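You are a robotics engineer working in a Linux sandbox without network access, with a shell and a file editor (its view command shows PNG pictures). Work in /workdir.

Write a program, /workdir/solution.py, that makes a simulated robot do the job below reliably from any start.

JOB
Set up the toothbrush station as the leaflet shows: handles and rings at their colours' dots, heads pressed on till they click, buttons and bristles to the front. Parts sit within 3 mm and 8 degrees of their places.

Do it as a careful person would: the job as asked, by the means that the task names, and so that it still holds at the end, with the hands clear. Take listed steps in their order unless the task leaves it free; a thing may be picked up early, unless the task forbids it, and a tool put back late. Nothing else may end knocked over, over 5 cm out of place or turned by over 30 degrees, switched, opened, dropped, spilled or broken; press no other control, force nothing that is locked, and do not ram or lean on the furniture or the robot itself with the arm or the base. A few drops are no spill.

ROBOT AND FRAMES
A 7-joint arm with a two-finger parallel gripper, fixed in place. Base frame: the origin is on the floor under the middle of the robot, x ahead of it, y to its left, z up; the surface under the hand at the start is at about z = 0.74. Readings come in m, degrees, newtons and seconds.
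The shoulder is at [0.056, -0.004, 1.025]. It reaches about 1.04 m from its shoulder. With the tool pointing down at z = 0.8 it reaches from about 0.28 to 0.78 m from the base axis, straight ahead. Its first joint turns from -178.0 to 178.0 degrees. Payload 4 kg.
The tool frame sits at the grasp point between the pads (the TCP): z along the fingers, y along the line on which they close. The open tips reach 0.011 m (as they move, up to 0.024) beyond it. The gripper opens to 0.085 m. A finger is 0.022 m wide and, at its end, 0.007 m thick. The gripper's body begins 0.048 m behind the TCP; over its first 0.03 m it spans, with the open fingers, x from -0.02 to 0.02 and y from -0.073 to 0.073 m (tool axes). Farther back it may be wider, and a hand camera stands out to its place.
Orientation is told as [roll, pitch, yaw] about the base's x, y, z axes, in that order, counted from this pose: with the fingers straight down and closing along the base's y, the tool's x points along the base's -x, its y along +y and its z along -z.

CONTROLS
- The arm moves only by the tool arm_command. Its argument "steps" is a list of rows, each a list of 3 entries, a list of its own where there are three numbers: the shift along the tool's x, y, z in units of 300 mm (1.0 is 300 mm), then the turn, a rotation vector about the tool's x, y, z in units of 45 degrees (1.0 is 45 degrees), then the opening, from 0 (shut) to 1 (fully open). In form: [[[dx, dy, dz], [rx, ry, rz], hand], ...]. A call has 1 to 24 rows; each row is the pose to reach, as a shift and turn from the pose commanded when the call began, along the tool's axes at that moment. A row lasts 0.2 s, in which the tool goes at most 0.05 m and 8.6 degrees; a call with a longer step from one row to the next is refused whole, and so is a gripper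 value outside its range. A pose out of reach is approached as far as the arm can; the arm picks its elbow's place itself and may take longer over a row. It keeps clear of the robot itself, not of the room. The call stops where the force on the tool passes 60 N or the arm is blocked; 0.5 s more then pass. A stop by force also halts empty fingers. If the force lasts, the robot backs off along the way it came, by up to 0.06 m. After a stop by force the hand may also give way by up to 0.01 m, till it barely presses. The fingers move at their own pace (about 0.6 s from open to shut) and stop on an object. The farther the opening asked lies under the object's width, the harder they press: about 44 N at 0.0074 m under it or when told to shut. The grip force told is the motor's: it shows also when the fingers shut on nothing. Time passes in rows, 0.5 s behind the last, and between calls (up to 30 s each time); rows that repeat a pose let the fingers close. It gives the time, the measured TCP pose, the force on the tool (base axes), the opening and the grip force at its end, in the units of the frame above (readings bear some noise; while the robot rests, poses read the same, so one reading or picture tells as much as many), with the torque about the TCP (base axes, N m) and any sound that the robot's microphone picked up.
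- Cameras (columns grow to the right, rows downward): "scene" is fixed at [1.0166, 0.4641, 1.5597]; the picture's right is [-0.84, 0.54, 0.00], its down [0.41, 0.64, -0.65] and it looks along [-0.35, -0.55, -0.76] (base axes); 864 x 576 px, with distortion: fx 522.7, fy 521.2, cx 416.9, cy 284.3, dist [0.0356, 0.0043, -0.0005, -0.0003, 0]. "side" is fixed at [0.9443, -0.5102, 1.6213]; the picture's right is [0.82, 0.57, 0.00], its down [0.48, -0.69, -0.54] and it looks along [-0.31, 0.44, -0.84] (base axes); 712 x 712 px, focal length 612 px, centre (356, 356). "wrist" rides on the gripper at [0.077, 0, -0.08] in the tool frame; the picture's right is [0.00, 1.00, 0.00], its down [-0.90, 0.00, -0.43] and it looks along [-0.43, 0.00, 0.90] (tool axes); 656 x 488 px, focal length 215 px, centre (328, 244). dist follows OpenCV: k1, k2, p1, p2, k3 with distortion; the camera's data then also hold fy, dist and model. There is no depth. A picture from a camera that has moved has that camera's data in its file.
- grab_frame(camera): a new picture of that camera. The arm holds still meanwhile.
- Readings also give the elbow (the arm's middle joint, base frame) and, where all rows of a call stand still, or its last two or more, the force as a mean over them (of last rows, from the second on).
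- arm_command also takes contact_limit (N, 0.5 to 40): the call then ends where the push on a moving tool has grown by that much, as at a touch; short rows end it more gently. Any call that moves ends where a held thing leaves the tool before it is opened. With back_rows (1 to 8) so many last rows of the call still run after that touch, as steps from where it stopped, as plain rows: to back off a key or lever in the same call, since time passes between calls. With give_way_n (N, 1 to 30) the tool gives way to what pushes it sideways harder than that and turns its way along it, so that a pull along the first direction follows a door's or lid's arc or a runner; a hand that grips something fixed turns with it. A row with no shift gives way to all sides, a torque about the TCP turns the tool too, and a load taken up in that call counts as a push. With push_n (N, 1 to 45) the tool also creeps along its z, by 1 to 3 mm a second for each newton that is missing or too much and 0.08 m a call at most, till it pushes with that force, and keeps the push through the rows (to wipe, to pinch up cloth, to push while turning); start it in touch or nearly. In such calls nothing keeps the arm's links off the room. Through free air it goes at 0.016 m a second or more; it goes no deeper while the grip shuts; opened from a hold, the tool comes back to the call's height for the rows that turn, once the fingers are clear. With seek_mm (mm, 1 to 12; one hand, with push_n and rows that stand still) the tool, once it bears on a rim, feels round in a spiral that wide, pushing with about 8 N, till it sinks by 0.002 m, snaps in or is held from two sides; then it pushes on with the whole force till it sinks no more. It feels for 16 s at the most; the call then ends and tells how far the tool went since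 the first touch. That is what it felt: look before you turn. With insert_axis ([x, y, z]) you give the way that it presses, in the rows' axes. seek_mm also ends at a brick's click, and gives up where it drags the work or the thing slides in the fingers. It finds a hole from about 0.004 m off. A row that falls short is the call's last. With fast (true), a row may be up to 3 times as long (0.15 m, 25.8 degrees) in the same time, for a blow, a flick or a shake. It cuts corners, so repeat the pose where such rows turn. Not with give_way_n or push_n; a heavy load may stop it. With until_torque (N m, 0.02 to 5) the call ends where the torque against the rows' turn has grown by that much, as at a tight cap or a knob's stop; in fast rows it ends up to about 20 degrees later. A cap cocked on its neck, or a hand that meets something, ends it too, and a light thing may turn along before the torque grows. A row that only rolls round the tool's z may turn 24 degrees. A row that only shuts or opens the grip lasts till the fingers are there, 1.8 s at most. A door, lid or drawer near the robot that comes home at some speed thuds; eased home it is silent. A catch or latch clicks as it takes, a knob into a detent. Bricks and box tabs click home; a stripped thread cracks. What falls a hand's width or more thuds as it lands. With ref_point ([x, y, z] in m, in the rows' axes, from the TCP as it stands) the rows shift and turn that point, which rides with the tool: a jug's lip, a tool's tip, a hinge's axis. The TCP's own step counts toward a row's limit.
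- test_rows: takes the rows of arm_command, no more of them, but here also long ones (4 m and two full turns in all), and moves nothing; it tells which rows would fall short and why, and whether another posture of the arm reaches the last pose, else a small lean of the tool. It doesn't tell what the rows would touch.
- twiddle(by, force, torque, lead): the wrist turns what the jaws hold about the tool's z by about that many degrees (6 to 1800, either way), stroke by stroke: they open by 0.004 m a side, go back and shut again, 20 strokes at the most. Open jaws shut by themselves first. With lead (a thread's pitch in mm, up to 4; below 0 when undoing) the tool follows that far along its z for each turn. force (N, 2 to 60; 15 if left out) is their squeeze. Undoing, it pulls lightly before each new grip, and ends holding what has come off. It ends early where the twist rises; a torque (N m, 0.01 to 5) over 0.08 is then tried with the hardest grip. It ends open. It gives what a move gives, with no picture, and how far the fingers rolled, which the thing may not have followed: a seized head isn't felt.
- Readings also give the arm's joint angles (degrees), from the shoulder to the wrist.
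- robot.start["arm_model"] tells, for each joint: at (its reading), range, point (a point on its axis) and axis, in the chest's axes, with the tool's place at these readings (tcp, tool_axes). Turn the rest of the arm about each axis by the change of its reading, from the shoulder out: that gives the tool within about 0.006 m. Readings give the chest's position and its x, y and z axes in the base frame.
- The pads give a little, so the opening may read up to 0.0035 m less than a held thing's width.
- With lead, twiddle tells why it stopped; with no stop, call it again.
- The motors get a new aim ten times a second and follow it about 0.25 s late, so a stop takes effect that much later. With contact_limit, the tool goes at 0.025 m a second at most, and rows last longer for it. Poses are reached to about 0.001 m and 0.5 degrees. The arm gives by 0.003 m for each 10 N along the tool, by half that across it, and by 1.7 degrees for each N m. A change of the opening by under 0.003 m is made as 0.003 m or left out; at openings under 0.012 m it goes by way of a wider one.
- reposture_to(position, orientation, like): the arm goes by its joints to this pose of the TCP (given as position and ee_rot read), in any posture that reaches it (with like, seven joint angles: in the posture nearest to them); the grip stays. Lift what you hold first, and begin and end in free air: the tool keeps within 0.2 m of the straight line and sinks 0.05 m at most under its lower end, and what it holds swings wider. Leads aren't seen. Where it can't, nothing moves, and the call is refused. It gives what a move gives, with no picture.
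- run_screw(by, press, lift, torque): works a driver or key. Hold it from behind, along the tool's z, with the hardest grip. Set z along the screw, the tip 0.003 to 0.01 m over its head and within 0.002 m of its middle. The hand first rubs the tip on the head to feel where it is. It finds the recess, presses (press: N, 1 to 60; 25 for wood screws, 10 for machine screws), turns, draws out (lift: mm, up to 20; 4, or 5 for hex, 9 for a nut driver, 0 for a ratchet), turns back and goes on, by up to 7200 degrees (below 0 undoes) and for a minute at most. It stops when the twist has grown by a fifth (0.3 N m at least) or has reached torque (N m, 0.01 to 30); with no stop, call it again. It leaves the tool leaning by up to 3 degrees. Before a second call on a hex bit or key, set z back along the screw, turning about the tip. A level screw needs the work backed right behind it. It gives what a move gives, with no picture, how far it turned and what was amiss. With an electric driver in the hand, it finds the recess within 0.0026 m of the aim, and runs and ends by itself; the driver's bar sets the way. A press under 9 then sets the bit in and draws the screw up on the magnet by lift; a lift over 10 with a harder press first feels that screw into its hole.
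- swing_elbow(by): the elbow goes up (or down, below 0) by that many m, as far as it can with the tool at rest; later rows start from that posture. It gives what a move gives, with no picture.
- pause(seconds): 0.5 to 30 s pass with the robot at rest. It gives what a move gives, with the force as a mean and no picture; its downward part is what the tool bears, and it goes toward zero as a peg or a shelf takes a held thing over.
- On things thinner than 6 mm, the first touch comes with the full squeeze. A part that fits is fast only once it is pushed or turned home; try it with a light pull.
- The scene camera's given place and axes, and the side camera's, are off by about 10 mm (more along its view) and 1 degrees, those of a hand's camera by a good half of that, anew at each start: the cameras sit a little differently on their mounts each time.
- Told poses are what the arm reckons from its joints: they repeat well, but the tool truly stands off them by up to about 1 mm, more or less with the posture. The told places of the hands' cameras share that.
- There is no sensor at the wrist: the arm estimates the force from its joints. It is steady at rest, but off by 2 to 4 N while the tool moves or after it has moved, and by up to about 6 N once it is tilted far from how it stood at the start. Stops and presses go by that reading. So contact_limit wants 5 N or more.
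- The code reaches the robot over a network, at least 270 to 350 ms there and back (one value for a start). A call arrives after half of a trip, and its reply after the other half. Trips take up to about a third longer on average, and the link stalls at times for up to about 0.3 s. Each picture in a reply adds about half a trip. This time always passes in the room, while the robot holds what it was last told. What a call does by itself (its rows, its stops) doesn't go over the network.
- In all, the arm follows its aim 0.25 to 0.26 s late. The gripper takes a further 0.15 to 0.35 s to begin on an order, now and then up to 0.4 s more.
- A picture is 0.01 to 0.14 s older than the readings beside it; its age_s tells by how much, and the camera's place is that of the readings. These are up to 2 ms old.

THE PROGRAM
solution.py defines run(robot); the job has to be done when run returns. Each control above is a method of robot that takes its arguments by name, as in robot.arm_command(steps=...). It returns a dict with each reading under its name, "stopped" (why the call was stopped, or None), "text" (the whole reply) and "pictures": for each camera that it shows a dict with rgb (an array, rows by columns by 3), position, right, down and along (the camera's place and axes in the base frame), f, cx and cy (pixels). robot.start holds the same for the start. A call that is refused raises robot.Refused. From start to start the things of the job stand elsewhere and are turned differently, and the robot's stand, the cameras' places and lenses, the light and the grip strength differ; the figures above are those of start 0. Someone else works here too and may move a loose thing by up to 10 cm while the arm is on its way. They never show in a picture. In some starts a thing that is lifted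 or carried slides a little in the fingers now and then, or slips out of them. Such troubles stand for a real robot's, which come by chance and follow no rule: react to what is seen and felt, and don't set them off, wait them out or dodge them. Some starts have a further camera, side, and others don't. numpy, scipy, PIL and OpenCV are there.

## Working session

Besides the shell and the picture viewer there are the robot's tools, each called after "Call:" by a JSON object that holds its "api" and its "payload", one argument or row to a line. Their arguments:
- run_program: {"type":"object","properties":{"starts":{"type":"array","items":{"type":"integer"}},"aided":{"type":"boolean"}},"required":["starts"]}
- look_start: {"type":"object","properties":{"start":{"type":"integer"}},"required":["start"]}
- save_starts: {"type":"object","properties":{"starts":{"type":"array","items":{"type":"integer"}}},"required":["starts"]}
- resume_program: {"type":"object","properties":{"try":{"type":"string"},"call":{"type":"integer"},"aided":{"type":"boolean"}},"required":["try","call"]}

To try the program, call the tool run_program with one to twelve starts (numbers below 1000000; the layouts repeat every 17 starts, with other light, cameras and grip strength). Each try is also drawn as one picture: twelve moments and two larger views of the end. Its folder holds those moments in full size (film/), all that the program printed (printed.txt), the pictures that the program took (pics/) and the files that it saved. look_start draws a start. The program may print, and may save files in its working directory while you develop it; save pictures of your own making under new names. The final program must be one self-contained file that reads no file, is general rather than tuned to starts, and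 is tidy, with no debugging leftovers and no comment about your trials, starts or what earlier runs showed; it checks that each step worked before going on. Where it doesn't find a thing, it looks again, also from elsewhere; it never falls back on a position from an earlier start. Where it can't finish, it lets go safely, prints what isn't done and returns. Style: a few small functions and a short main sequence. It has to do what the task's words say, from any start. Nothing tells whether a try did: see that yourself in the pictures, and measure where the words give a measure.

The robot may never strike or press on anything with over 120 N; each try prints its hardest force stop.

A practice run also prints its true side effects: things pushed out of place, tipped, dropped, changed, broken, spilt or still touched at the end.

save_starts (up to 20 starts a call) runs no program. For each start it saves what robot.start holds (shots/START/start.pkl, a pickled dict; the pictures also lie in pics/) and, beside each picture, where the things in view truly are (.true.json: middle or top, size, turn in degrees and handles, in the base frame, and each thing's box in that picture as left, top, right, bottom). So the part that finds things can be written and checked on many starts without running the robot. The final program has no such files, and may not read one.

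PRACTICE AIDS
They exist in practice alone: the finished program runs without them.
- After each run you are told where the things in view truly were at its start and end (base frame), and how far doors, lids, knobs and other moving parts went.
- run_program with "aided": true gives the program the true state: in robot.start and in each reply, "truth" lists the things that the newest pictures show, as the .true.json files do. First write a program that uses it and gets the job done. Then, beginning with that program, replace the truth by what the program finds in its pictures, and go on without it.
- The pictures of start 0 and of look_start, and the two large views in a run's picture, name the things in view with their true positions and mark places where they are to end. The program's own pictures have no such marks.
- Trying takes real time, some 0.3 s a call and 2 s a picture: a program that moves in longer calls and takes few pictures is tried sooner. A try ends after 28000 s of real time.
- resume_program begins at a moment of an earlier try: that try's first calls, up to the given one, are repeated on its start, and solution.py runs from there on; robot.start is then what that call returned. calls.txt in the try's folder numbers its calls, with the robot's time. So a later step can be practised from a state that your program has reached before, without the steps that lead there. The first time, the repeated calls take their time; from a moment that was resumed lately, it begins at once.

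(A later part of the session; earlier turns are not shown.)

Call:
{"api": "run_program", "payload": {
  "starts": [626,627,628,629,630,631,632,633,634]
}}

```text
start 626: the program ran to its end; ended at 973 s after 589 calls; force stops 0; side effects: none; picture: runs/053_start626/film.png
truly, at the start (base frame, m): drip cup middle [0.622, -0.306, 0.766], turned -1.0 degrees; teal brush handle middle [0.56, -0.233, 0.829], turned 90.0 degrees; teal marker ring middle [0.705, 0.273, 0.752], turned 90.0 degrees; drip cup middle [0.731, -0.355, 0.766], turned 9.0 degrees; pink brush handle middle [0.56, -0.361, 0.829], turned 90.0 degrees; pink marker ring middle [0.721, 0.413, 0.752], turned 162.0 degrees; drip cup middle [0.622, -0.167, 0.766], turned 93.0 degrees; blue brush handle middle [0.56, -0.169, 0.829], turned 90.0 degrees; blue marker ring middle [0.705, 0.209, 0.752], turned 90.0 degrees; drip cup middle [0.727, -0.195, 0.766], turned -12.0 degrees; yellow brush handle middle [0.56, -0.297, 0.829], turned 90.0 degrees; yellow marker ring middle [0.705, 0.337, 0.752], turned 90.0 degrees; mint toothpaste tube middle [0.562, 0.292, 0.811], turned 120.0 degrees; sand timer middle [0.545, 0.355, 0.79], turned 90.0 degrees; brush head middle [0.627, 0.209, 0.784], turned 90.0 degrees; brush head middle [0.627, 0.273, 0.784], turned 90.0 degrees
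truly, at the end (base frame, m): drip cup middle [0.592, 0.048, 0.764], turned 10.0 degrees; teal brush handle middle [0.593, -0.065, 0.831], turned 90.0 degrees; teal marker ring middle [0.593, -0.065, 0.889], turned 61.0 degrees; drip cup middle [0.593, 0.104, 0.764], turned 80.0 degrees; pink brush handle middle [0.592, -0.008, 0.831], turned 90.0 degrees; pink marker ring middle [0.592, -0.007, 0.889], turned 133.0 degrees; drip cup middle [0.594, -0.065, 0.764], turned 123.0 degrees; blue brush handle middle [0.591, 0.048, 0.831], turned 90.0 degrees; blue marker ring middle [0.592, 0.047, 0.889], turned 80.0 degrees; drip cup middle [0.592, -0.007, 0.764], turned -32.0 degrees; yellow brush handle middle [0.593, 0.104, 0.831], turned 89.0 degrees; yellow marker ring middle [0.593, 0.104, 0.889], turned 69.0 degrees; mint toothpaste tube middle [0.654, -0.036, 0.809], turned -91.0 degrees; sand timer middle [0.654, 0.077, 0.788], turned 50.0 degrees; brush head middle [0.596, -0.065, 0.93], turned 90.0 degrees; brush head middle [0.594, -0.008, 0.93], turned 90.0 degrees
Setback with the teal handle: the fingers are empty.
The toothbrush station is set up.

start 627: the program ran to its end; ended at 928 s after 570 calls; force stops 0; side effects: none; picture: runs/053_start627/film.png
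truly, at the start (base frame, m): drip cup middle [0.729, -0.448, 0.766], turned 28.0 degrees; teal brush handle middle [0.585, -0.32, 0.829], turned 81.0 degrees; teal marker ring middle [0.718, 0.174, 0.752], turned 92.0 degrees; drip cup middle [0.704, -0.359, 0.766], turned 24.0 degrees; pink brush handle middle [0.564, -0.446, 0.829], turned 81.0 degrees; pink marker ring middle [0.713, 0.302, 0.752], turned 92.0 degrees; drip cup middle [0.632, -0.361, 0.766], turned -88.0 degrees; blue brush handle middle [0.595, -0.257, 0.829], turned 81.0 degrees; blue marker ring middle [0.703, 0.13, 0.752], turned -159.0 degrees; drip cup middle [0.719, -0.277, 0.766], turned 81.0 degrees; yellow brush handle middle [0.575, -0.383, 0.829], turned 81.0 degrees; yellow marker ring middle [0.716, 0.238, 0.752], turned 92.0 degrees; mint toothpaste tube middle [0.588, 0.107, 0.811], turned 27.0 degrees; sand timer middle [0.576, 0.22, 0.79], turned 160.0 degrees; brush head middle [0.643, 0.108, 0.784], turned 92.0 degrees; brush head middle [0.64, 0.171, 0.784], turned 92.0 degrees
truly, at the end (base frame, m): drip cup middle [0.592, -0.051, 0.764], turned 18.0 degrees; teal brush handle middle [0.592, -0.164, 0.831], turned 91.0 degrees; teal marker ring middle [0.592, -0.163, 0.889], turned 53.0 degrees; drip cup middle [0.592, -0.108, 0.764], turned 2.0 degrees; pink brush handle middle [0.591, -0.108, 0.831], turned 90.0 degrees; pink marker ring middle [0.591, -0.108, 0.889], turned 54.0 degrees; drip cup middle [0.592, 0.004, 0.764], turned -39.0 degrees; blue brush handle middle [0.591, -0.052, 0.831], turned 91.0 degrees; blue marker ring middle [0.591, -0.051, 0.889], turned -154.0 degrees; drip cup middle [0.593, -0.164, 0.764], turned 81.0 degrees; yellow brush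 handle middle [0.591, 0.004, 0.831], turned 92.0 degrees; yellow marker ring middle [0.591, 0.004, 0.889], turned 72.0 degrees; mint toothpaste tube middle [0.654, -0.136, 0.809], turned -91.0 degrees; sand timer middle [0.654, -0.024, 0.788], turned 140.0 degrees; brush head middle [0.595, -0.164, 0.93], turned 89.0 degrees; brush head middle [0.594, -0.108, 0.93], turned 90.0 degrees
The toothbrush station is set up.

start 628: the program ran to its end; ended at 941 s after 547 calls; force stops 0; side effects: none; picture: runs/053_start628/film.png
truly, at the start (base frame, m): drip cup middle [0.685, -0.361, 0.766], turned 90.0 degrees; teal brush handle middle [0.56, -0.233, 0.829], turned 90.0 degrees; teal marker ring middle [0.71, 0.26, 0.752], turned 90.0 degrees; drip cup middle [0.627, -0.366, 0.766], turned 78.0 degrees; pink brush handle middle [0.56, -0.361, 0.829], turned 90.0 degrees; pink marker ring middle [0.711, 0.388, 0.752], turned 90.0 degrees; drip cup middle [0.625, -0.156, 0.766], turned -18.0 degrees; blue brush handle middle [0.56, -0.169, 0.829], turned 90.0 degrees; blue marker ring middle [0.71, 0.196, 0.752], turned 90.0 degrees; drip cup middle [0.732, -0.303, 0.766], turned 24.0 degrees; yellow brush handle middle [0.56, -0.297, 0.829], turned 90.0 degrees; yellow marker ring middle [0.717, 0.311, 0.752], turned 23.0 degrees; mint toothpaste tube middle [0.529, 0.322, 0.811], turned 173.0 degrees; sand timer middle [0.583, 0.354, 0.79], turned 9.0 degrees; brush head middle [0.632, 0.196, 0.784], turned 90.0 degrees; brush head middle [0.632, 0.26, 0.784], turned 90.0 degrees
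truly, at the end (base frame, m): drip cup middle [0.594, 0.048, 0.764], turned 160.0 degrees; teal brush handle middle [0.593, -0.064, 0.831], turned 91.0 degrees; teal marker ring middle [0.594, -0.063, 0.889], turned 61.0 degrees; drip cup middle [0.594, -0.008, 0.764], turned 158.0 degrees; pink brush handle middle [0.593, -0.008, 0.831], turned 90.0 degrees; pink marker ring middle [0.593, -0.008, 0.889], turned 62.0 degrees; drip cup middle [0.593, -0.064, 0.764], turned -8.0 degrees; blue brush handle middle [0.593, 0.048, 0.831], turned 91.0 degrees; blue marker ring middle [0.594, 0.048, 0.889], turned 79.0 degrees; drip cup middle [0.593, 0.104, 0.764], turned 89.0 degrees; yellow brush handle middle [0.592, 0.104, 0.831], turned 92.0 degrees; yellow marker ring middle [0.592, 0.103, 0.889], turned 65.0 degrees; mint toothpaste tube middle [0.654, -0.036, 0.809], turned 89.0 degrees; sand timer middle [0.655, 0.077, 0.788], turned -22.0 degrees; brush head middle [0.596, -0.064, 0.93], turned 90.0 degrees; brush head middle [0.595, -0.008, 0.93], turned 90.0 degrees
The toothbrush station is set up.

start 629: the program ran to its end; ended at 951 s after 561 calls; force stops 0; side effects: none; picture: runs/053_start629/film.png
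truly, at the start (base frame, m): drip cup middle [0.633, -0.423, 0.766], turned -92.0 degrees; teal brush handle middle [0.582, -0.278, 0.829], turned 85.0 degrees; teal marker ring middle [0.705, 0.223, 0.752], turned 90.0 degrees; drip cup middle [0.692, -0.413, 0.766], turned 24.0 degrees; pink brush handle middle [0.571, -0.405, 0.829], turned 85.0 degrees; pink marker ring middle [0.705, 0.351, 0.752], turned 90.0 degrees; drip cup middle [0.659, -0.276, 0.766], turned -177.0 degrees; blue brush handle middle [0.587, -0.214, 0.829], turned 85.0 degrees; blue marker ring middle [0.705, 0.159, 0.752], turned 90.0 degrees; drip cup middle [0.665, -0.351, 0.766], turned -8.0 degrees; yellow brush handle middle [0.577, -0.342, 0.829], turned 85.0 degrees; yellow marker ring middle [0.712, 0.3, 0.752], turned -65.0 degrees; mint toothpaste tube middle [0.562, 0.174, 0.811], turned 128.0 degrees; sand timer middle [0.572, 0.321, 0.79], turned 134.0 degrees; brush head middle [0.627, 0.159, 0.784], turned 90.0 degrees; brush head middle [0.627, 0.223, 0.784], turned 90.0 degrees
truly, at the end (base frame, m): drip cup middle [0.593, 0.054, 0.764], turned 7.0 degrees; teal brush handle middle [0.593, -0.114, 0.831], turned 90.0 degrees; teal marker ring middle [0.593, -0.114, 0.889], turned 62.0 degrees; drip cup middle [0.594, -0.003, 0.764], turned 94.0 degrees; pink brush handle middle [0.593, -0.058, 0.831], turned 90.0 degrees; pink marker ring middle [0.593, -0.058, 0.889], turned 51.0 degrees; drip cup middle [0.594, -0.114, 0.764], turned -167.0 degrees; blue brush handle middle [0.593, -0.003, 0.831], turned 91.0 degrees; blue marker ring middle [0.593, -0.003, 0.889], turned 76.0 degrees; drip cup middle [0.594, -0.058, 0.764], turned -17.0 degrees; yellow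 brush handle middle [0.593, 0.053, 0.831], turned 91.0 degrees; yellow marker ring middle [0.593, 0.053, 0.889], turned -96.0 degrees; mint toothpaste tube middle [0.655, -0.087, 0.809], turned 89.0 degrees; sand timer middle [0.654, 0.026, 0.788], turned 104.0 degrees; brush head middle [0.595, -0.114, 0.93], turned 89.0 degrees; brush head middle [0.595, -0.058, 0.93], turned 90.0 degrees
The toothbrush station is set up.

start 630: the program ran to its end; ended at 889 s after 542 calls; force stops 0; side effects: none; picture: runs/053_start630/film.png
truly, at the start (base frame, m): drip cup middle [0.603, -0.42, 0.766], turned -172.0 degrees; teal brush handle middle [0.51, -0.283, 0.829], turned 90.0 degrees; teal marker ring middle [0.655, 0.223, 0.752], turned 90.0 degrees; drip cup middle [0.689, -0.41, 0.766], turned 90.0 degrees; pink brush handle middle [0.51, -0.411, 0.829], turned 90.0 degrees; pink marker ring middle [0.655, 0.351, 0.752], turned 90.0 degrees; drip cup middle [0.64, -0.213, 0.766], turned 19.0 degrees; blue brush handle middle [0.51, -0.219, 0.829], turned 90.0 degrees; blue marker ring middle [0.655, 0.159, 0.752], turned 90.0 degrees; drip cup middle [0.578, -0.353, 0.766], turned -83.0 degrees; yellow brush handle middle [0.51, -0.347, 0.829], turned 90.0 degrees; yellow marker ring middle [0.655, 0.287, 0.752], turned 90.0 degrees; mint toothpaste tube middle [0.471, 0.276, 0.811], turned 27.0 degrees; sand timer middle [0.535, 0.286, 0.79], turned 107.0 degrees; brush head middle [0.577, 0.159, 0.784], turned 90.0 degrees; brush head middle [0.577, 0.223, 0.784], turned 90.0 degrees
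truly, at the end (base frame, m): drip cup middle [0.542, -0.002, 0.764], turned -173.0 degrees; teal brush handle middle [0.543, -0.114, 0.831], turned 89.0 degrees; teal marker ring middle [0.543, -0.114, 0.889], turned 61.0 degrees; drip cup middle [0.543, 0.054, 0.764], turned 160.0 degrees; pink brush handle middle [0.544, -0.058, 0.831], turned 91.0 degrees; pink marker ring middle [0.544, -0.058, 0.889], turned 51.0 degrees; drip cup middle [0.543, -0.114, 0.764], turned 30.0 degrees; blue brush handle middle [0.541, -0.002, 0.831], turned 91.0 degrees; blue marker ring middle [0.541, -0.002, 0.889], turned 79.0 degrees; drip cup middle [0.543, -0.058, 0.764], turned -83.0 degrees; yellow brush handle middle [0.542, 0.054, 0.831], turned 91.0 degrees; yellow marker ring middle [0.542, 0.054, 0.889], turned 71.0 degrees; mint toothpaste tube middle [0.604, -0.085, 0.809], turned -91.0 degrees; sand timer middle [0.604, 0.025, 0.788], turned 77.0 degrees; brush head middle [0.546, -0.114, 0.93], turned 90.0 degrees; brush head middle [0.546, -0.058, 0.93], turned 90.0 degrees
The toothbrush station is set up.

start 631: the program ran to its end; ended at 929 s after 566 calls; force stops 0; side effects: none; picture: runs/053_start631/film.png
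truly, at the start (base frame, m): drip cup middle [0.64, -0.362, 0.766], turned -41.0 degrees; teal brush handle middle [0.564, -0.273, 0.829], turned 91.0 degrees; teal marker ring middle [0.716, 0.24, 0.752], turned 110.0 degrees; drip cup middle [0.618, -0.296, 0.766], turned 98.0 degrees; pink brush handle middle [0.566, -0.401, 0.829], turned 91.0 degrees; pink marker ring middle [0.705, 0.351, 0.752], turned 90.0 degrees; drip cup middle [0.622, -0.221, 0.766], turned -29.0 degrees; blue brush handle middle [0.562, -0.209, 0.829], turned 91.0 degrees; blue marker ring middle [0.705, 0.159, 0.752], turned 90.0 degrees; drip cup middle [0.726, -0.207, 0.766], turned -139.0 degrees; yellow brush handle middle [0.565, -0.337, 0.829], turned 91.0 degrees; yellow marker ring middle [0.705, 0.287, 0.752], turned 90.0 degrees; mint toothpaste tube middle [0.585, 0.252, 0.811], turned -92.0 degrees; sand timer middle [0.571, 0.324, 0.79], turned -149.0 degrees; brush head middle [0.627, 0.159, 0.784], turned 90.0 degrees; brush head middle [0.627, 0.223, 0.784], turned 90.0 degrees
truly, at the end (base frame, m): drip cup middle [0.593, -0.002, 0.764], turned 29.0 degrees; teal brush handle middle [0.592, -0.115, 0.831], turned 90.0 degrees; teal marker ring middle [0.592, -0.114, 0.889], turned 69.0 degrees; drip cup middle [0.594, 0.055, 0.764], turned 119.0 degrees; pink brush handle middle [0.593, -0.057, 0.831], turned 90.0 degrees; pink marker ring middle [0.593, -0.058, 0.889], turned 52.0 degrees; drip cup middle [0.593, -0.114, 0.764], turned -69.0 degrees; blue brush handle middle [0.593, -0.002, 0.831], turned 91.0 degrees; blue marker ring middle [0.593, -0.002, 0.889], turned 79.0 degrees; drip cup middle [0.593, -0.058, 0.764], turned -159.0 degrees; yellow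 brush handle middle [0.593, 0.054, 0.831], turned 91.0 degrees; yellow marker ring middle [0.594, 0.054, 0.889], turned 81.0 degrees; mint toothpaste tube middle [0.654, -0.086, 0.809], turned 90.0 degrees; sand timer middle [0.654, 0.027, 0.788], turned 171.0 degrees; brush head middle [0.595, -0.115, 0.93], turned 90.0 degrees; brush head middle [0.595, -0.057, 0.93], turned 90.0 degrees
The toothbrush station is set up.

start 632: the program ran to its end; ended at 855 s after 513 calls; force stops 0; side effects: none; picture: runs/053_start632/film.png
truly, at the start (base frame, m): drip cup middle [0.628, -0.231, 0.766], turned -178.0 degrees; teal brush handle middle [0.569, -0.24, 0.829], turned 94.0 degrees; teal marker ring middle [0.738, 0.264, 0.752], turned -49.0 degrees; drip cup middle [0.7, -0.271, 0.766], turned -27.0 degrees; pink brush handle middle [0.577, -0.368, 0.829], turned 94.0 degrees; pink marker ring middle [0.71, 0.403, 0.752], turned 93.0 degrees; drip cup middle [0.668, -0.354, 0.766], turned -30.0 degrees; blue brush handle middle [0.565, -0.177, 0.829], turned 94.0 degrees; blue marker ring middle [0.722, 0.211, 0.752], turned 93.0 degrees; drip cup middle [0.722, -0.158, 0.766], turned -162.0 degrees; yellow brush handle middle [0.573, -0.304, 0.829], turned 94.0 degrees; yellow marker ring middle [0.714, 0.339, 0.752], turned 93.0 degrees; mint toothpaste tube middle [0.575, 0.387, 0.811], turned -105.0 degrees; sand timer middle [0.572, 0.31, 0.79], turned 175.0 degrees; brush head middle [0.644, 0.207, 0.784], turned 93.0 degrees; brush head middle [0.64, 0.27, 0.784], turned 93.0 degrees
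truly, at the end (base frame, m): drip cup middle [0.592, -0.064, 0.764], turned -158.0 degrees; teal brush handle middle [0.591, -0.064, 0.831], turned 90.0 degrees; teal marker ring middle [0.592, -0.064, 0.889], turned -57.0 degrees; drip cup middle [0.592, 0.048, 0.764], turned 33.0 degrees; pink brush handle middle [0.592, -0.009, 0.831], turned 90.0 degrees; pink marker ring middle [0.592, -0.009, 0.889], turned 65.0 degrees; drip cup middle [0.592, 0.104, 0.764], turned 40.0 degrees; blue brush handle middle [0.592, 0.048, 0.831], turned 91.0 degrees; blue marker ring middle [0.592, 0.048, 0.889], turned 73.0 degrees; drip cup middle [0.593, -0.009, 0.764], turned 168.0 degrees; yellow brush handle middle [0.592, 0.103, 0.831], turned 92.0 degrees; yellow marker ring middle [0.591, 0.103, 0.889], turned 76.0 degrees; mint toothpaste tube middle [0.655, -0.035, 0.809], turned 90.0 degrees; sand timer middle [0.653, 0.076, 0.788], turned 144.0 degrees; brush head middle [0.594, -0.064, 0.93], turned 90.0 degrees; brush head middle [0.594, -0.009, 0.93], turned 90.0 degrees
The toothbrush station is set up.

start 633: the program ran to its end; ended at 854 s after 527 calls; force stops 0; side effects: none; picture: runs/053_start633/film.png
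truly, at the start (base frame, m): drip cup middle [0.642, -0.31, 0.766], turned 91.0 degrees; teal brush handle middle [0.514, -0.185, 0.829], turned 91.0 degrees; teal marker ring middle [0.655, 0.323, 0.752], turned 90.0 degrees; drip cup middle [0.576, -0.298, 0.766], turned 109.0 degrees; pink brush handle middle [0.517, -0.313, 0.829], turned 91.0 degrees; pink marker ring middle [0.655, 0.451, 0.752], turned 90.0 degrees; drip cup middle [0.639, -0.182, 0.766], turned 91.0 degrees; blue brush handle middle [0.513, -0.121, 0.829], turned 91.0 degrees; blue marker ring middle [0.655, 0.259, 0.752], turned 90.0 degrees; drip cup middle [0.571, -0.118, 0.766], turned 121.0 degrees; yellow brush handle middle [0.516, -0.249, 0.829], turned 91.0 degrees; yellow marker ring middle [0.655, 0.387, 0.752], turned 90.0 degrees; mint toothpaste tube middle [0.53, 0.307, 0.811], turned -39.0 degrees; sand timer middle [0.47, 0.324, 0.79], turned 108.0 degrees; brush head middle [0.577, 0.259, 0.784], turned 90.0 degrees; brush head middle [0.577, 0.323, 0.784], turned 90.0 degrees
truly, at the end (base frame, m): drip cup middle [0.542, 0.043, 0.764], turned 161.0 degrees; teal brush handle middle [0.542, -0.013, 0.831], turned 91.0 degrees; teal marker ring middle [0.542, -0.013, 0.889], turned 62.0 degrees; drip cup middle [0.542, -0.014, 0.764], turned 139.0 degrees; pink brush handle middle [0.541, 0.043, 0.831], turned 90.0 degrees; pink marker ring middle [0.541, 0.043, 0.889], turned 50.0 degrees; drip cup middle [0.542, 0.098, 0.764], turned 152.0 degrees; blue brush handle middle [0.542, 0.098, 0.831], turned 92.0 degrees; blue marker ring middle [0.541, 0.098, 0.889], turned 81.0 degrees; drip cup middle [0.543, 0.154, 0.764], turned -159.0 degrees; yellow brush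 handle middle [0.542, 0.154, 0.831], turned 90.0 degrees; yellow marker ring middle [0.543, 0.154, 0.889], turned 81.0 degrees; mint toothpaste tube middle [0.605, 0.013, 0.809], turned 90.0 degrees; sand timer middle [0.603, 0.126, 0.788], turned 68.0 degrees; brush head middle [0.544, -0.013, 0.93], turned 89.0 degrees; brush head middle [0.544, 0.043, 0.93], turned 90.0 degrees
The toothbrush station is set up.

start 634: the program ran to its end; ended at 844 s after 529 calls; force stops 0; side effects: none; picture: runs/053_start634/film.png
truly, at the start (base frame, m): drip cup middle [0.69, -0.428, 0.766], turned -9.0 degrees; teal brush handle middle [0.51, -0.333, 0.829], turned 90.0 degrees; teal marker ring middle [0.655, 0.173, 0.752], turned 90.0 degrees; drip cup middle [0.664, -0.326, 0.766], turned -38.0 degrees; pink brush handle middle [0.51, -0.461, 0.829], turned 90.0 degrees; pink marker ring middle [0.655, 0.301, 0.752], turned 90.0 degrees; drip cup middle [0.59, -0.341, 0.766], turned -169.0 degrees; blue brush handle middle [0.51, -0.269, 0.829], turned 90.0 degrees; blue marker ring middle [0.655, 0.109, 0.752], turned 90.0 degrees; drip cup middle [0.678, -0.26, 0.766], turned -133.0 degrees; yellow brush handle middle [0.51, -0.397, 0.829], turned 90.0 degrees; yellow marker ring middle [0.635, 0.223, 0.752], turned -95.0 degrees; mint toothpaste tube middle [0.53, 0.313, 0.811], turned -137.0 degrees; sand timer middle [0.489, 0.188, 0.79], turned -53.0 degrees; brush head middle [0.577, 0.109, 0.784], turned 90.0 degrees; brush head middle [0.577, 0.173, 0.784], turned 90.0 degrees
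truly, at the end (base frame, m): drip cup middle [0.543, 0.004, 0.764], turned 61.0 degrees; teal brush handle middle [0.542, -0.163, 0.831], turned 90.0 degrees; teal marker ring middle [0.541, -0.163, 0.889], turned 50.0 degrees; drip cup middle [0.542, -0.052, 0.764], turned -48.0 degrees; pink brush handle middle [0.543, -0.107, 0.831], turned 89.0 degrees; pink marker ring middle [0.543, -0.108, 0.889], turned 51.0 degrees; drip cup middle [0.542, -0.163, 0.764], turned -158.0 degrees; blue brush handle middle [0.541, -0.052, 0.831], turned 90.0 degrees; blue marker ring middle [0.541, -0.053, 0.889], turned 70.0 degrees; drip cup middle [0.543, -0.108, 0.764], turned -152.0 degrees; yellow brush handle middle [0.543, 0.004, 0.831], turned 90.0 degrees; yellow marker ring middle [0.543, 0.004, 0.889], turned -113.0 degrees; mint toothpaste tube middle [0.604, -0.135, 0.809], turned 89.0 degrees; sand timer middle [0.604, -0.024, 0.788], turned -73.0 degrees; brush head middle [0.544, -0.163, 0.93], turned 90.0 degrees; brush head middle [0.545, -0.107, 0.93], turned 91.0 degrees
The toothbrush station is set up.
```

```bash
cd /workdir; cat dev/ends.py; python3 dev/ends.py 053
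```

```text
import sys,glob,cv2,numpy as np
# ends.py RUNPREFIX -> v/a.png : the station in each try's last film frame
ims=[]
for d in sorted(glob.glob(f'/workdir/runs/{sys.argv[1]}_*')):
    fs=sorted(glob.glob(d+'/film/*.png')); im=cv2.imread(fs[-1]); 
    hsv=cv2.cvtColor(im,cv2.COLOR_BGR2HSV).astype(int)
    first=cv2.imread(fs[0]).astype(int)
    ch=np.abs(im.astype(int)-first).sum(-1)>90
    m=((hsv[...,0]>105)&(hsv[...,0]<125)&(hsv[...,1]>140)&(hsv[...,2]>60)&ch).astype(np.uint8)
    n,l,s,c=cv2.connectedComponentsWithStats(m); k=1+np.argmax(s[1:,4]); x,y=c[k].astype(int)
    h=im.shape[0]/576
    pad=cv2.copyMakeBorder(im,300,300,300,300,0); r=int(85*h)
    crop=pad[300+y-int(r*1.1):300+y+int(r*.75),300+x-int(r*1.1):300+x+int(r*.8)]
    crop=cv2.resize(crop,(460,448),interpolation=cv2.INTER_CUBIC)
    cv2.putText(crop,d[-8:],(3,14),0,0.5,(0,0,255),1); ims.append(crop)
print(im.shape)
while len(ims)%3: ims.append(ims[0]*0)
cv2.imwrite('/workdir/v/a.png',np.vstack([np.hstack(ims[i:i+3]) for i in range(0,len(ims),3)]))
(400, 640, 3)
```

View /workdir/v/a.png

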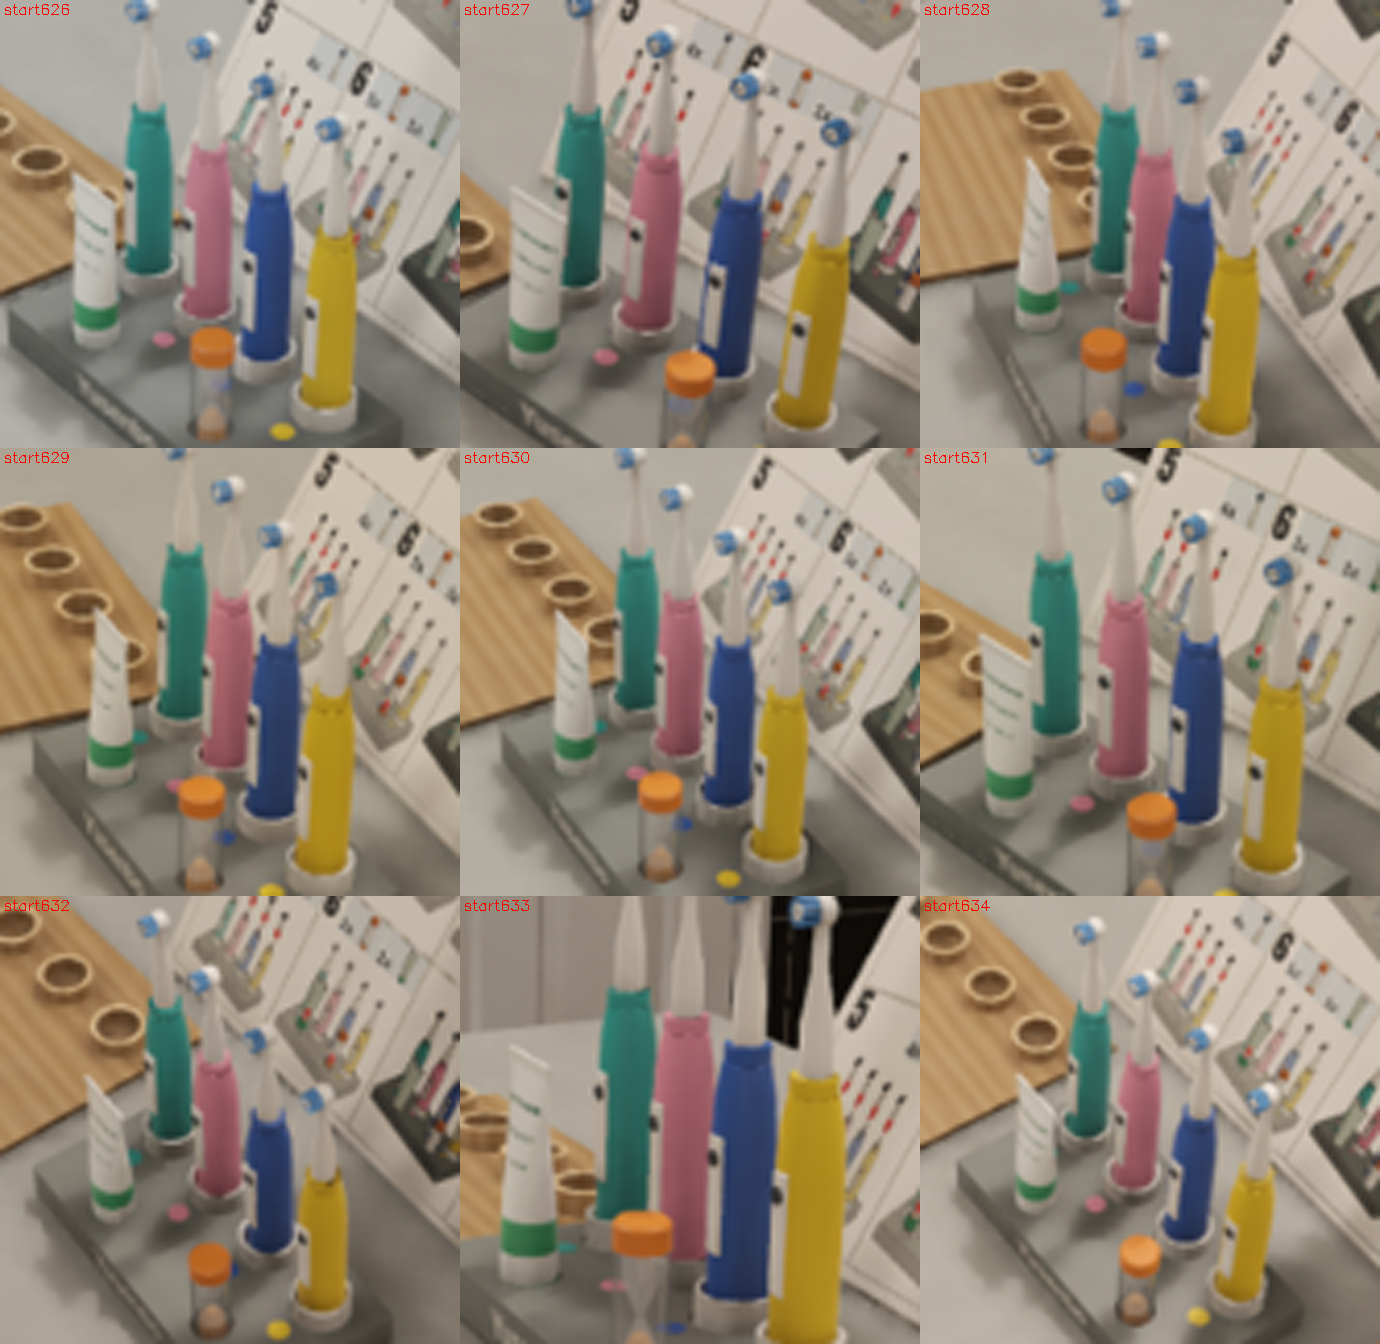

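Call:
{"api": "run_program", "payload": {
  "starts": [635,636,637,638,639,640,641,642]
}}

```text
start 635: the program ran to its end; ended at 859 s after 521 calls; force stops 0; side effects: none; picture: runs/054_start635/film.png
truly, at the start (base frame, m): drip cup middle [0.647, -0.458, 0.766], turned 69.0 degrees; teal brush handle middle [0.56, -0.333, 0.829], turned 90.0 degrees; teal marker ring middle [0.705, 0.173, 0.752], turned 90.0 degrees; drip cup middle [0.638, -0.263, 0.766], turned -70.0 degrees; pink brush handle middle [0.56, -0.461, 0.829], turned 90.0 degrees; pink marker ring middle [0.705, 0.301, 0.752], turned 90.0 degrees; drip cup middle [0.657, -0.332, 0.766], turned 41.0 degrees; blue brush handle middle [0.56, -0.269, 0.829], turned 90.0 degrees; blue marker ring middle [0.705, 0.109, 0.752], turned 90.0 degrees; drip cup middle [0.722, -0.265, 0.766], turned 49.0 degrees; yellow brush handle middle [0.56, -0.397, 0.829], turned 90.0 degrees; yellow marker ring middle [0.705, 0.237, 0.752], turned 90.0 degrees; mint toothpaste tube middle [0.549, 0.196, 0.811], turned -154.0 degrees; sand timer middle [0.536, 0.104, 0.79], turned -117.0 degrees; brush head middle [0.627, 0.109, 0.784], turned 90.0 degrees; brush head middle [0.627, 0.173, 0.784], turned 90.0 degrees
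truly, at the end (base frame, m): drip cup middle [0.593, 0.004, 0.764], turned 149.0 degrees; teal brush handle middle [0.592, -0.165, 0.831], turned 90.0 degrees; teal marker ring middle [0.592, -0.166, 0.889], turned 50.0 degrees; drip cup middle [0.593, -0.165, 0.764], turned -71.0 degrees; pink brush handle middle [0.592, -0.108, 0.831], turned 90.0 degrees; pink marker ring middle [0.592, -0.109, 0.889], turned 51.0 degrees; drip cup middle [0.593, -0.108, 0.764], turned 31.0 degrees; blue brush handle middle [0.592, -0.052, 0.831], turned 90.0 degrees; blue marker ring middle [0.592, -0.052, 0.889], turned 64.0 degrees; drip cup middle [0.593, -0.052, 0.764], turned 28.0 degrees; yellow brush handle middle [0.593, 0.005, 0.831], turned 90.0 degrees; yellow marker ring middle [0.593, 0.005, 0.889], turned 72.0 degrees; mint toothpaste tube middle [0.654, -0.137, 0.809], turned 90.0 degrees; sand timer middle [0.654, -0.023, 0.788], turned -127.0 degrees; brush head middle [0.595, -0.165, 0.93], turned 89.0 degrees; brush head middle [0.595, -0.108, 0.93], turned 90.0 degrees
The toothbrush station is set up.

start 636: the program ran to its end; ended at 885 s after 544 calls; force stops 0; side effects: none; picture: runs/054_start636/film.png
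truly, at the start (base frame, m): drip cup middle [0.642, -0.394, 0.766], turned 176.0 degrees; teal brush handle middle [0.581, -0.277, 0.829], turned 94.0 degrees; teal marker ring middle [0.711, 0.214, 0.752], turned 87.0 degrees; drip cup middle [0.704, -0.286, 0.766], turned -160.0 degrees; pink brush handle middle [0.589, -0.405, 0.829], turned 94.0 degrees; pink marker ring middle [0.717, 0.342, 0.752], turned 87.0 degrees; drip cup middle [0.636, -0.331, 0.766], turned 6.0 degrees; blue brush handle middle [0.577, -0.213, 0.829], turned 94.0 degrees; blue marker ring middle [0.708, 0.15, 0.752], turned 87.0 degrees; drip cup middle [0.717, -0.213, 0.766], turned 111.0 degrees; yellow brush handle middle [0.585, -0.341, 0.829], turned 94.0 degrees; yellow marker ring middle [0.699, 0.273, 0.752], turned 104.0 degrees; mint toothpaste tube middle [0.568, 0.237, 0.811], turned 129.0 degrees; sand timer middle [0.553, 0.153, 0.79], turned -66.0 degrees; brush head middle [0.63, 0.154, 0.784], turned 87.0 degrees; brush head middle [0.633, 0.218, 0.784], turned 87.0 degrees
truly, at the end (base frame, m): drip cup middle [0.593, 0.054, 0.764], turned -114.0 degrees; teal brush handle middle [0.592, -0.114, 0.831], turned 90.0 degrees; teal marker ring middle [0.592, -0.113, 0.889], turned 59.0 degrees; drip cup middle [0.593, -0.058, 0.764], turned -179.0 degrees; pink brush handle middle [0.592, -0.058, 0.831], turned 90.0 degrees; pink marker ring middle [0.592, -0.057, 0.889], turned 49.0 degrees; drip cup middle [0.593, -0.002, 0.764], turned -4.0 degrees; blue brush handle middle [0.592, -0.002, 0.831], turned 90.0 degrees; blue marker ring middle [0.592, -0.002, 0.889], turned 75.0 degrees; drip cup middle [0.593, -0.114, 0.764], turned 122.0 degrees; yellow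 brush handle middle [0.593, 0.054, 0.831], turned 91.0 degrees; yellow marker ring middle [0.592, 0.054, 0.889], turned 92.0 degrees; mint toothpaste tube middle [0.655, -0.087, 0.809], turned 90.0 degrees; sand timer middle [0.655, 0.026, 0.788], turned -85.0 degrees; brush head middle [0.595, -0.114, 0.93], turned 90.0 degrees; brush head middle [0.595, -0.058, 0.93], turned 90.0 degrees
The toothbrush station is set up.

start 637: the program ran to its end; ended at 913 s after 559 calls; force stops 0; side effects: none; picture: runs/054_start637/film.png
truly, at the start (base frame, m): drip cup middle [0.645, -0.396, 0.766], turned 12.0 degrees; teal brush handle middle [0.56, -0.283, 0.829], turned 90.0 degrees; teal marker ring middle [0.696, 0.204, 0.752], turned -24.0 degrees; drip cup middle [0.61, -0.338, 0.766], turned 90.0 degrees; pink brush handle middle [0.56, -0.411, 0.829], turned 90.0 degrees; pink marker ring middle [0.715, 0.348, 0.752], turned 90.0 degrees; drip cup middle [0.726, -0.34, 0.766], turned -99.0 degrees; blue brush handle middle [0.56, -0.219, 0.829], turned 90.0 degrees; blue marker ring middle [0.717, 0.156, 0.752], turned 90.0 degrees; drip cup middle [0.725, -0.213, 0.766], turned 30.0 degrees; yellow brush handle middle [0.56, -0.347, 0.829], turned 90.0 degrees; yellow marker ring middle [0.701, 0.28, 0.752], turned -169.0 degrees; mint toothpaste tube middle [0.583, 0.354, 0.811], turned -11.0 degrees; sand timer middle [0.532, 0.326, 0.79], turned -12.0 degrees; brush head middle [0.639, 0.155, 0.784], turned 90.0 degrees; brush head middle [0.639, 0.219, 0.784], turned 90.0 degrees
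truly, at the end (base frame, m): drip cup middle [0.593, -0.057, 0.764], turned 3.0 degrees; teal brush handle middle [0.592, -0.115, 0.831], turned 90.0 degrees; teal marker ring middle [0.592, -0.115, 0.889], turned -52.0 degrees; drip cup middle [0.593, 0.053, 0.764], turned 109.0 degrees; pink brush handle middle [0.592, -0.057, 0.831], turned 90.0 degrees; pink marker ring middle [0.591, -0.057, 0.889], turned 53.0 degrees; drip cup middle [0.593, -0.002, 0.764], turned -29.0 degrees; blue brush handle middle [0.592, -0.002, 0.831], turned 91.0 degrees; blue marker ring middle [0.592, -0.002, 0.889], turned 80.0 degrees; drip cup middle [0.593, -0.115, 0.764], turned 40.0 degrees; yellow brush handle middle [0.592, 0.053, 0.831], turned 91.0 degrees; yellow marker ring middle [0.592, 0.053, 0.889], turned -139.0 degrees; mint toothpaste tube middle [0.655, -0.086, 0.809], turned -90.0 degrees; sand timer middle [0.654, 0.026, 0.788], turned -42.0 degrees; brush head middle [0.595, -0.115, 0.93], turned 90.0 degrees; brush head middle [0.594, -0.057, 0.93], turned 90.0 degrees
The toothbrush station is set up.

start 638: the program ran to its end; ended at 916 s after 559 calls; force stops 0; side effects: none; picture: runs/054_start638/film.png
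truly, at the start (base frame, m): drip cup middle [0.635, -0.261, 0.766], turned 90.0 degrees; teal brush handle middle [0.51, -0.133, 0.829], turned 90.0 degrees; teal marker ring middle [0.647, 0.393, 0.752], turned -163.0 degrees; drip cup middle [0.596, -0.182, 0.766], turned -87.0 degrees; pink brush handle middle [0.51, -0.261, 0.829], turned 90.0 degrees; pink marker ring middle [0.655, 0.501, 0.752], turned 90.0 degrees; drip cup middle [0.672, -0.103, 0.766], turned -115.0 degrees; blue brush handle middle [0.51, -0.069, 0.829], turned 90.0 degrees; blue marker ring middle [0.636, 0.316, 0.752], turned -102.0 degrees; drip cup middle [0.687, -0.255, 0.766], turned -93.0 degrees; yellow brush handle middle [0.51, -0.197, 0.829], turned 90.0 degrees; yellow marker ring middle [0.64, 0.44, 0.752], turned -87.0 degrees; mint toothpaste tube middle [0.509, 0.409, 0.811], turned -23.0 degrees; sand timer middle [0.495, 0.455, 0.79], turned 90.0 degrees; brush head middle [0.577, 0.309, 0.784], turned 90.0 degrees; brush head middle [0.577, 0.373, 0.784], turned 90.0 degrees
truly, at the end (base frame, m): drip cup middle [0.542, 0.147, 0.764], turned 149.0 degrees; teal brush handle middle [0.541, 0.036, 0.831], turned 90.0 degrees; teal marker ring middle [0.541, 0.036, 0.889], turned 115.0 degrees; drip cup middle [0.542, 0.092, 0.764], turned -26.0 degrees; pink brush handle middle [0.542, 0.091, 0.831], turned 90.0 degrees; pink marker ring middle [0.542, 0.091, 0.889], turned 56.0 degrees; drip cup middle [0.542, 0.036, 0.764], turned -104.0 degrees; blue brush handle middle [0.541, 0.147, 0.831], turned 90.0 degrees; blue marker ring middle [0.541, 0.147, 0.889], turned -82.0 degrees; drip cup middle [0.543, 0.203, 0.764], turned -33.0 degrees; yellow brush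 handle middle [0.542, 0.203, 0.831], turned 90.0 degrees; yellow marker ring middle [0.542, 0.203, 0.889], turned -79.0 degrees; mint toothpaste tube middle [0.604, 0.064, 0.809], turned 89.0 degrees; sand timer middle [0.603, 0.176, 0.788], turned 30.0 degrees; brush head middle [0.544, 0.036, 0.93], turned 90.0 degrees; brush head middle [0.544, 0.092, 0.93], turned 90.0 degrees
The toothbrush station is set up.

start 639: the program ran to its end; ended at 828 s after 504 calls; force stops 0; side effects: none; picture: runs/054_start639/film.png
truly, at the start (base frame, m): drip cup middle [0.671, -0.206, 0.766], turned 150.0 degrees; teal brush handle middle [0.56, -0.283, 0.829], turned 90.0 degrees; teal marker ring middle [0.709, 0.234, 0.752], turned 89.0 degrees; drip cup middle [0.733, -0.338, 0.766], turned -96.0 degrees; pink brush handle middle [0.56, -0.411, 0.829], turned 90.0 degrees; pink marker ring middle [0.712, 0.362, 0.752], turned 89.0 degrees; drip cup middle [0.621, -0.362, 0.766], turned 117.0 degrees; blue brush handle middle [0.56, -0.219, 0.829], turned 90.0 degrees; blue marker ring middle [0.708, 0.17, 0.752], turned 89.0 degrees; drip cup middle [0.614, -0.294, 0.766], turned -114.0 degrees; yellow brush handle middle [0.56, -0.347, 0.829], turned 90.0 degrees; yellow marker ring middle [0.71, 0.298, 0.752], turned 89.0 degrees; mint toothpaste tube middle [0.573, 0.247, 0.811], turned -65.0 degrees; sand timer middle [0.565, 0.351, 0.79], turned -78.0 degrees; brush head middle [0.63, 0.172, 0.784], turned 89.0 degrees; brush head middle [0.632, 0.236, 0.784], turned 89.0 degrees
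truly, at the end (base frame, m): drip cup middle [0.594, -0.114, 0.764], turned 160.0 degrees; teal brush handle middle [0.593, -0.114, 0.831], turned 90.0 degrees; teal marker ring middle [0.593, -0.114, 0.889], turned 60.0 degrees; drip cup middle [0.593, 0.055, 0.764], turned -35.0 degrees; pink brush handle middle [0.594, -0.057, 0.831], turned 90.0 degrees; pink marker ring middle [0.594, -0.057, 0.889], turned 62.0 degrees; drip cup middle [0.593, -0.057, 0.764], turned 46.0 degrees; blue brush handle middle [0.592, -0.002, 0.831], turned 90.0 degrees; blue marker ring middle [0.593, -0.002, 0.889], turned 77.0 degrees; drip cup middle [0.593, -0.002, 0.764], turned 175.0 degrees; yellow brush handle middle [0.592, 0.055, 0.831], turned 90.0 degrees; yellow marker ring middle [0.592, 0.055, 0.889], turned 81.0 degrees; mint toothpaste tube middle [0.655, -0.086, 0.809], turned 89.0 degrees; sand timer middle [0.655, 0.026, 0.788], turned -108.0 degrees; brush head middle [0.595, -0.114, 0.93], turned 89.0 degrees; brush head middle [0.596, -0.057, 0.93], turned 91.0 degrees
The toothbrush station is set up.

start 640: the program ran to its end; ended at 881 s after 541 calls; force stops 0; side effects: none; picture: runs/054_start640/film.png
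truly, at the start (base frame, m): drip cup middle [0.596, -0.259, 0.766], turned -95.0 degrees; teal brush handle middle [0.547, -0.322, 0.829], turned 90.0 degrees; teal marker ring middle [0.657, 0.179, 0.752], turned 165.0 degrees; drip cup middle [0.671, -0.387, 0.766], turned 90.0 degrees; pink brush handle middle [0.546, -0.45, 0.829], turned 90.0 degrees; pink marker ring middle [0.661, 0.289, 0.752], turned 89.0 degrees; drip cup middle [0.604, -0.422, 0.766], turned 6.0 degrees; blue brush handle middle [0.547, -0.258, 0.829], turned 90.0 degrees; blue marker ring middle [0.659, 0.097, 0.752], turned 89.0 degrees; drip cup middle [0.619, -0.369, 0.766], turned 170.0 degrees; yellow brush handle middle [0.546, -0.386, 0.829], turned 90.0 degrees; yellow marker ring middle [0.661, 0.225, 0.752], turned 89.0 degrees; mint toothpaste tube middle [0.521, 0.167, 0.811], turned 84.0 degrees; sand timer middle [0.524, 0.22, 0.79], turned 139.0 degrees; brush head middle [0.582, 0.097, 0.784], turned 89.0 degrees; brush head middle [0.582, 0.161, 0.784], turned 89.0 degrees
truly, at the end (base frame, m): drip cup middle [0.544, -0.052, 0.764], turned -106.0 degrees; teal brush handle middle [0.542, -0.163, 0.831], turned 91.0 degrees; teal marker ring middle [0.542, -0.164, 0.889], turned 65.0 degrees; drip cup middle [0.543, -0.107, 0.764], turned 80.0 degrees; pink brush handle middle [0.542, -0.107, 0.831], turned 91.0 degrees; pink marker ring middle [0.542, -0.107, 0.889], turned 53.0 degrees; drip cup middle [0.544, 0.004, 0.764], turned 57.0 degrees; blue brush handle middle [0.543, -0.052, 0.831], turned 91.0 degrees; blue marker ring middle [0.543, -0.052, 0.889], turned 68.0 degrees; drip cup middle [0.542, -0.164, 0.764], turned 120.0 degrees; yellow brush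 handle middle [0.543, 0.004, 0.831], turned 91.0 degrees; yellow marker ring middle [0.543, 0.004, 0.889], turned 70.0 degrees; mint toothpaste tube middle [0.605, -0.137, 0.809], turned -90.0 degrees; sand timer middle [0.604, -0.024, 0.788], turned 79.0 degrees; brush head middle [0.544, -0.163, 0.93], turned 89.0 degrees; brush head middle [0.544, -0.107, 0.93], turned 89.0 degrees
The toothbrush station is set up.

start 641: the program ran to its end; ended at 975 s after 576 calls; force stops 0; side effects: none; picture: runs/054_start641/film.png
truly, at the start (base frame, m): drip cup middle [0.233, -0.65, 0.766], turned 30.0 degrees; teal brush handle middle [0.267, -0.525, 0.829], turned 45.0 degrees; teal marker ring middle [0.727, -0.27, 0.752], turned 45.0 degrees; drip cup middle [0.318, -0.701, 0.766], turned -133.0 degrees; pink brush handle middle [0.176, -0.616, 0.829], turned 45.0 degrees; pink marker ring middle [0.817, -0.179, 0.752], turned 45.0 degrees; drip cup middle [0.384, -0.628, 0.766], turned 147.0 degrees; blue brush handle middle [0.312, -0.48, 0.829], turned 45.0 degrees; blue marker ring middle [0.661, -0.309, 0.752], turned -104.0 degrees; drip cup middle [0.432, -0.599, 0.766], turned -49.0 degrees; yellow brush handle middle [0.222, -0.571, 0.829], turned 45.0 degrees; yellow marker ring middle [0.755, -0.229, 0.752], turned 149.0 degrees; mint toothpaste tube middle [0.638, -0.14, 0.811], turned -50.0 degrees; sand timer middle [0.722, -0.112, 0.79], turned -152.0 degrees; brush head middle [0.627, -0.26, 0.784], turned 45.0 degrees; brush head middle [0.672, -0.215, 0.784], turned 45.0 degrees
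truly, at the end (base frame, m): drip cup middle [0.409, -0.429, 0.764], turned 50.0 degrees; teal brush handle middle [0.408, -0.429, 0.831], turned 45.0 degrees; teal marker ring middle [0.408, -0.429, 0.889], turned 16.0 degrees; drip cup middle [0.528, -0.311, 0.764], turned -84.0 degrees; pink brush handle middle [0.448, -0.389, 0.831], turned 45.0 degrees; pink marker ring middle [0.448, -0.389, 0.889], turned 17.0 degrees; drip cup middle [0.448, -0.389, 0.764], turned 167.0 degrees; blue brush handle middle [0.487, -0.35, 0.831], turned 46.0 degrees; blue marker ring middle [0.488, -0.349, 0.889], turned -112.0 degrees; drip cup middle [0.488, -0.35, 0.764], turned 1.0 degrees; yellow brush handle middle [0.527, -0.311, 0.831], turned 46.0 degrees; yellow marker ring middle [0.527, -0.311, 0.889], turned 117.0 degrees; mint toothpaste tube middle [0.472, -0.452, 0.809], turned -135.0 degrees; sand timer middle [0.552, -0.374, 0.788], turned 168.0 degrees; brush head middle [0.41, -0.43, 0.93], turned 45.0 degrees; brush head middle [0.449, -0.39, 0.93], turned 45.0 degrees
Setback with the cup: the arm stopped on its way (stopped in row 4: the held thing left the tool; the commanded pose is now the measured one).
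The toothbrush station is set up.

start 642: the program ran to its end; ended at 876 s after 524 calls; force stops 0; side effects: none; picture: runs/054_start642/film.png
truly, at the start (base frame, m): drip cup middle [0.688, -0.443, 0.766], turned -95.0 degrees; teal brush handle middle [0.529, -0.325, 0.829], turned 88.0 degrees; teal marker ring middle [0.662, 0.182, 0.752], turned 90.0 degrees; drip cup middle [0.577, -0.334, 0.766], turned 84.0 degrees; pink brush handle middle [0.524, -0.453, 0.829], turned 88.0 degrees; pink marker ring middle [0.645, 0.307, 0.752], turned 102.0 degrees; drip cup middle [0.586, -0.393, 0.766], turned -40.0 degrees; blue brush handle middle [0.531, -0.261, 0.829], turned 88.0 degrees; blue marker ring middle [0.647, 0.136, 0.752], turned -123.0 degrees; drip cup middle [0.685, -0.289, 0.766], turned -19.0 degrees; yellow brush handle middle [0.526, -0.389, 0.829], turned 88.0 degrees; yellow marker ring middle [0.662, 0.246, 0.752], turned 90.0 degrees; mint toothpaste tube middle [0.502, 0.165, 0.811], turned 90.0 degrees; sand timer middle [0.506, 0.107, 0.79], turned 88.0 degrees; brush head middle [0.584, 0.118, 0.784], turned 90.0 degrees; brush head middle [0.584, 0.182, 0.784], turned 90.0 degrees
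truly, at the end (base frame, m): drip cup middle [0.542, 0.004, 0.764], turned -15.0 degrees; teal brush handle middle [0.543, -0.164, 0.831], turned 90.0 degrees; teal marker ring middle [0.543, -0.164, 0.889], turned 50.0 degrees; drip cup middle [0.543, -0.051, 0.764], turned -156.0 degrees; pink brush handle middle [0.542, -0.108, 0.831], turned 90.0 degrees; pink marker ring middle [0.542, -0.108, 0.889], turned 63.0 degrees; drip cup middle [0.544, -0.164, 0.764], turned -22.0 degrees; blue brush handle middle [0.542, -0.051, 0.831], turned 90.0 degrees; blue marker ring middle [0.542, -0.051, 0.889], turned -114.0 degrees; drip cup middle [0.543, -0.108, 0.764], turned -39.0 degrees; yellow brush handle middle [0.541, 0.005, 0.831], turned 91.0 degrees; yellow marker ring middle [0.541, 0.005, 0.889], turned 71.0 degrees; mint toothpaste tube middle [0.604, -0.136, 0.809], turned -90.0 degrees; sand timer middle [0.604, -0.024, 0.788], turned 28.0 degrees; brush head middle [0.545, -0.164, 0.93], turned 90.0 degrees; brush head middle [0.544, -0.108, 0.93], turned 90.0 degrees
The toothbrush station is set up.
```

```bash
cd /workdir; python3 dev/ends.py 054; cmp solution.py solution_053.py && cmp solution.py runs/054_start641/solution.py && echo same; grep -nE "open\(|note\(|truth|pickle|import " solution.py; grep -niE "#.*(start [0-9]|trial|run [0-9]|earlier)" solution.py; sed -n 1,30p solution.py
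```

```text
(400, 640, 3)
same
7:from collections import Counter
8:from contextlib import suppress
9:from copy import copy
10:from dataclasses import dataclass, replace
11:from functools import lru_cache, reduce
12:from itertools import combinations, cycle, islice, permutations, product
14:import cv2
15:import numpy as np
16:from scipy.ndimage import gaussian_filter1d
17:from scipy.optimize import linear_sum_assignment
18:from scipy.spatial.transform import Rotation
"""Sets up the toothbrush station: cups, handles, rings, heads, then timer and tube.

Lengths are in mm and angles in degrees. A pose is [x, y, z, roll, pitch, yaw] in the base frame.
A part's frame stands on the middle of its foot, with z up and x to its front. The hand's frame
sits at the TCP, with z back along the fingers and x toward the wrist camera.
"""
from collections import Counter
from contextlib import suppress
from copy import copy
from dataclasses import dataclass, replace
from functools import lru_cache, reduce
from itertools import combinations, cycle, islice, permutations, product

import cv2
import numpy as np
from scipy.ndimage import gaussian_filter1d
from scipy.optimize import linear_sum_assignment
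from scipy.spatial.transform import Rotation


class Trouble(Exception):
    """A step that did not work."""


# ---------------------------------------------------------------- geometry

def matrix(pose):
    result = np.eye(4)
    result[:3, :3] = Rotation.from_euler("xyz", pose[3:], degrees=True).as_matrix()
    result[:3, 3] = pose[:3]
```

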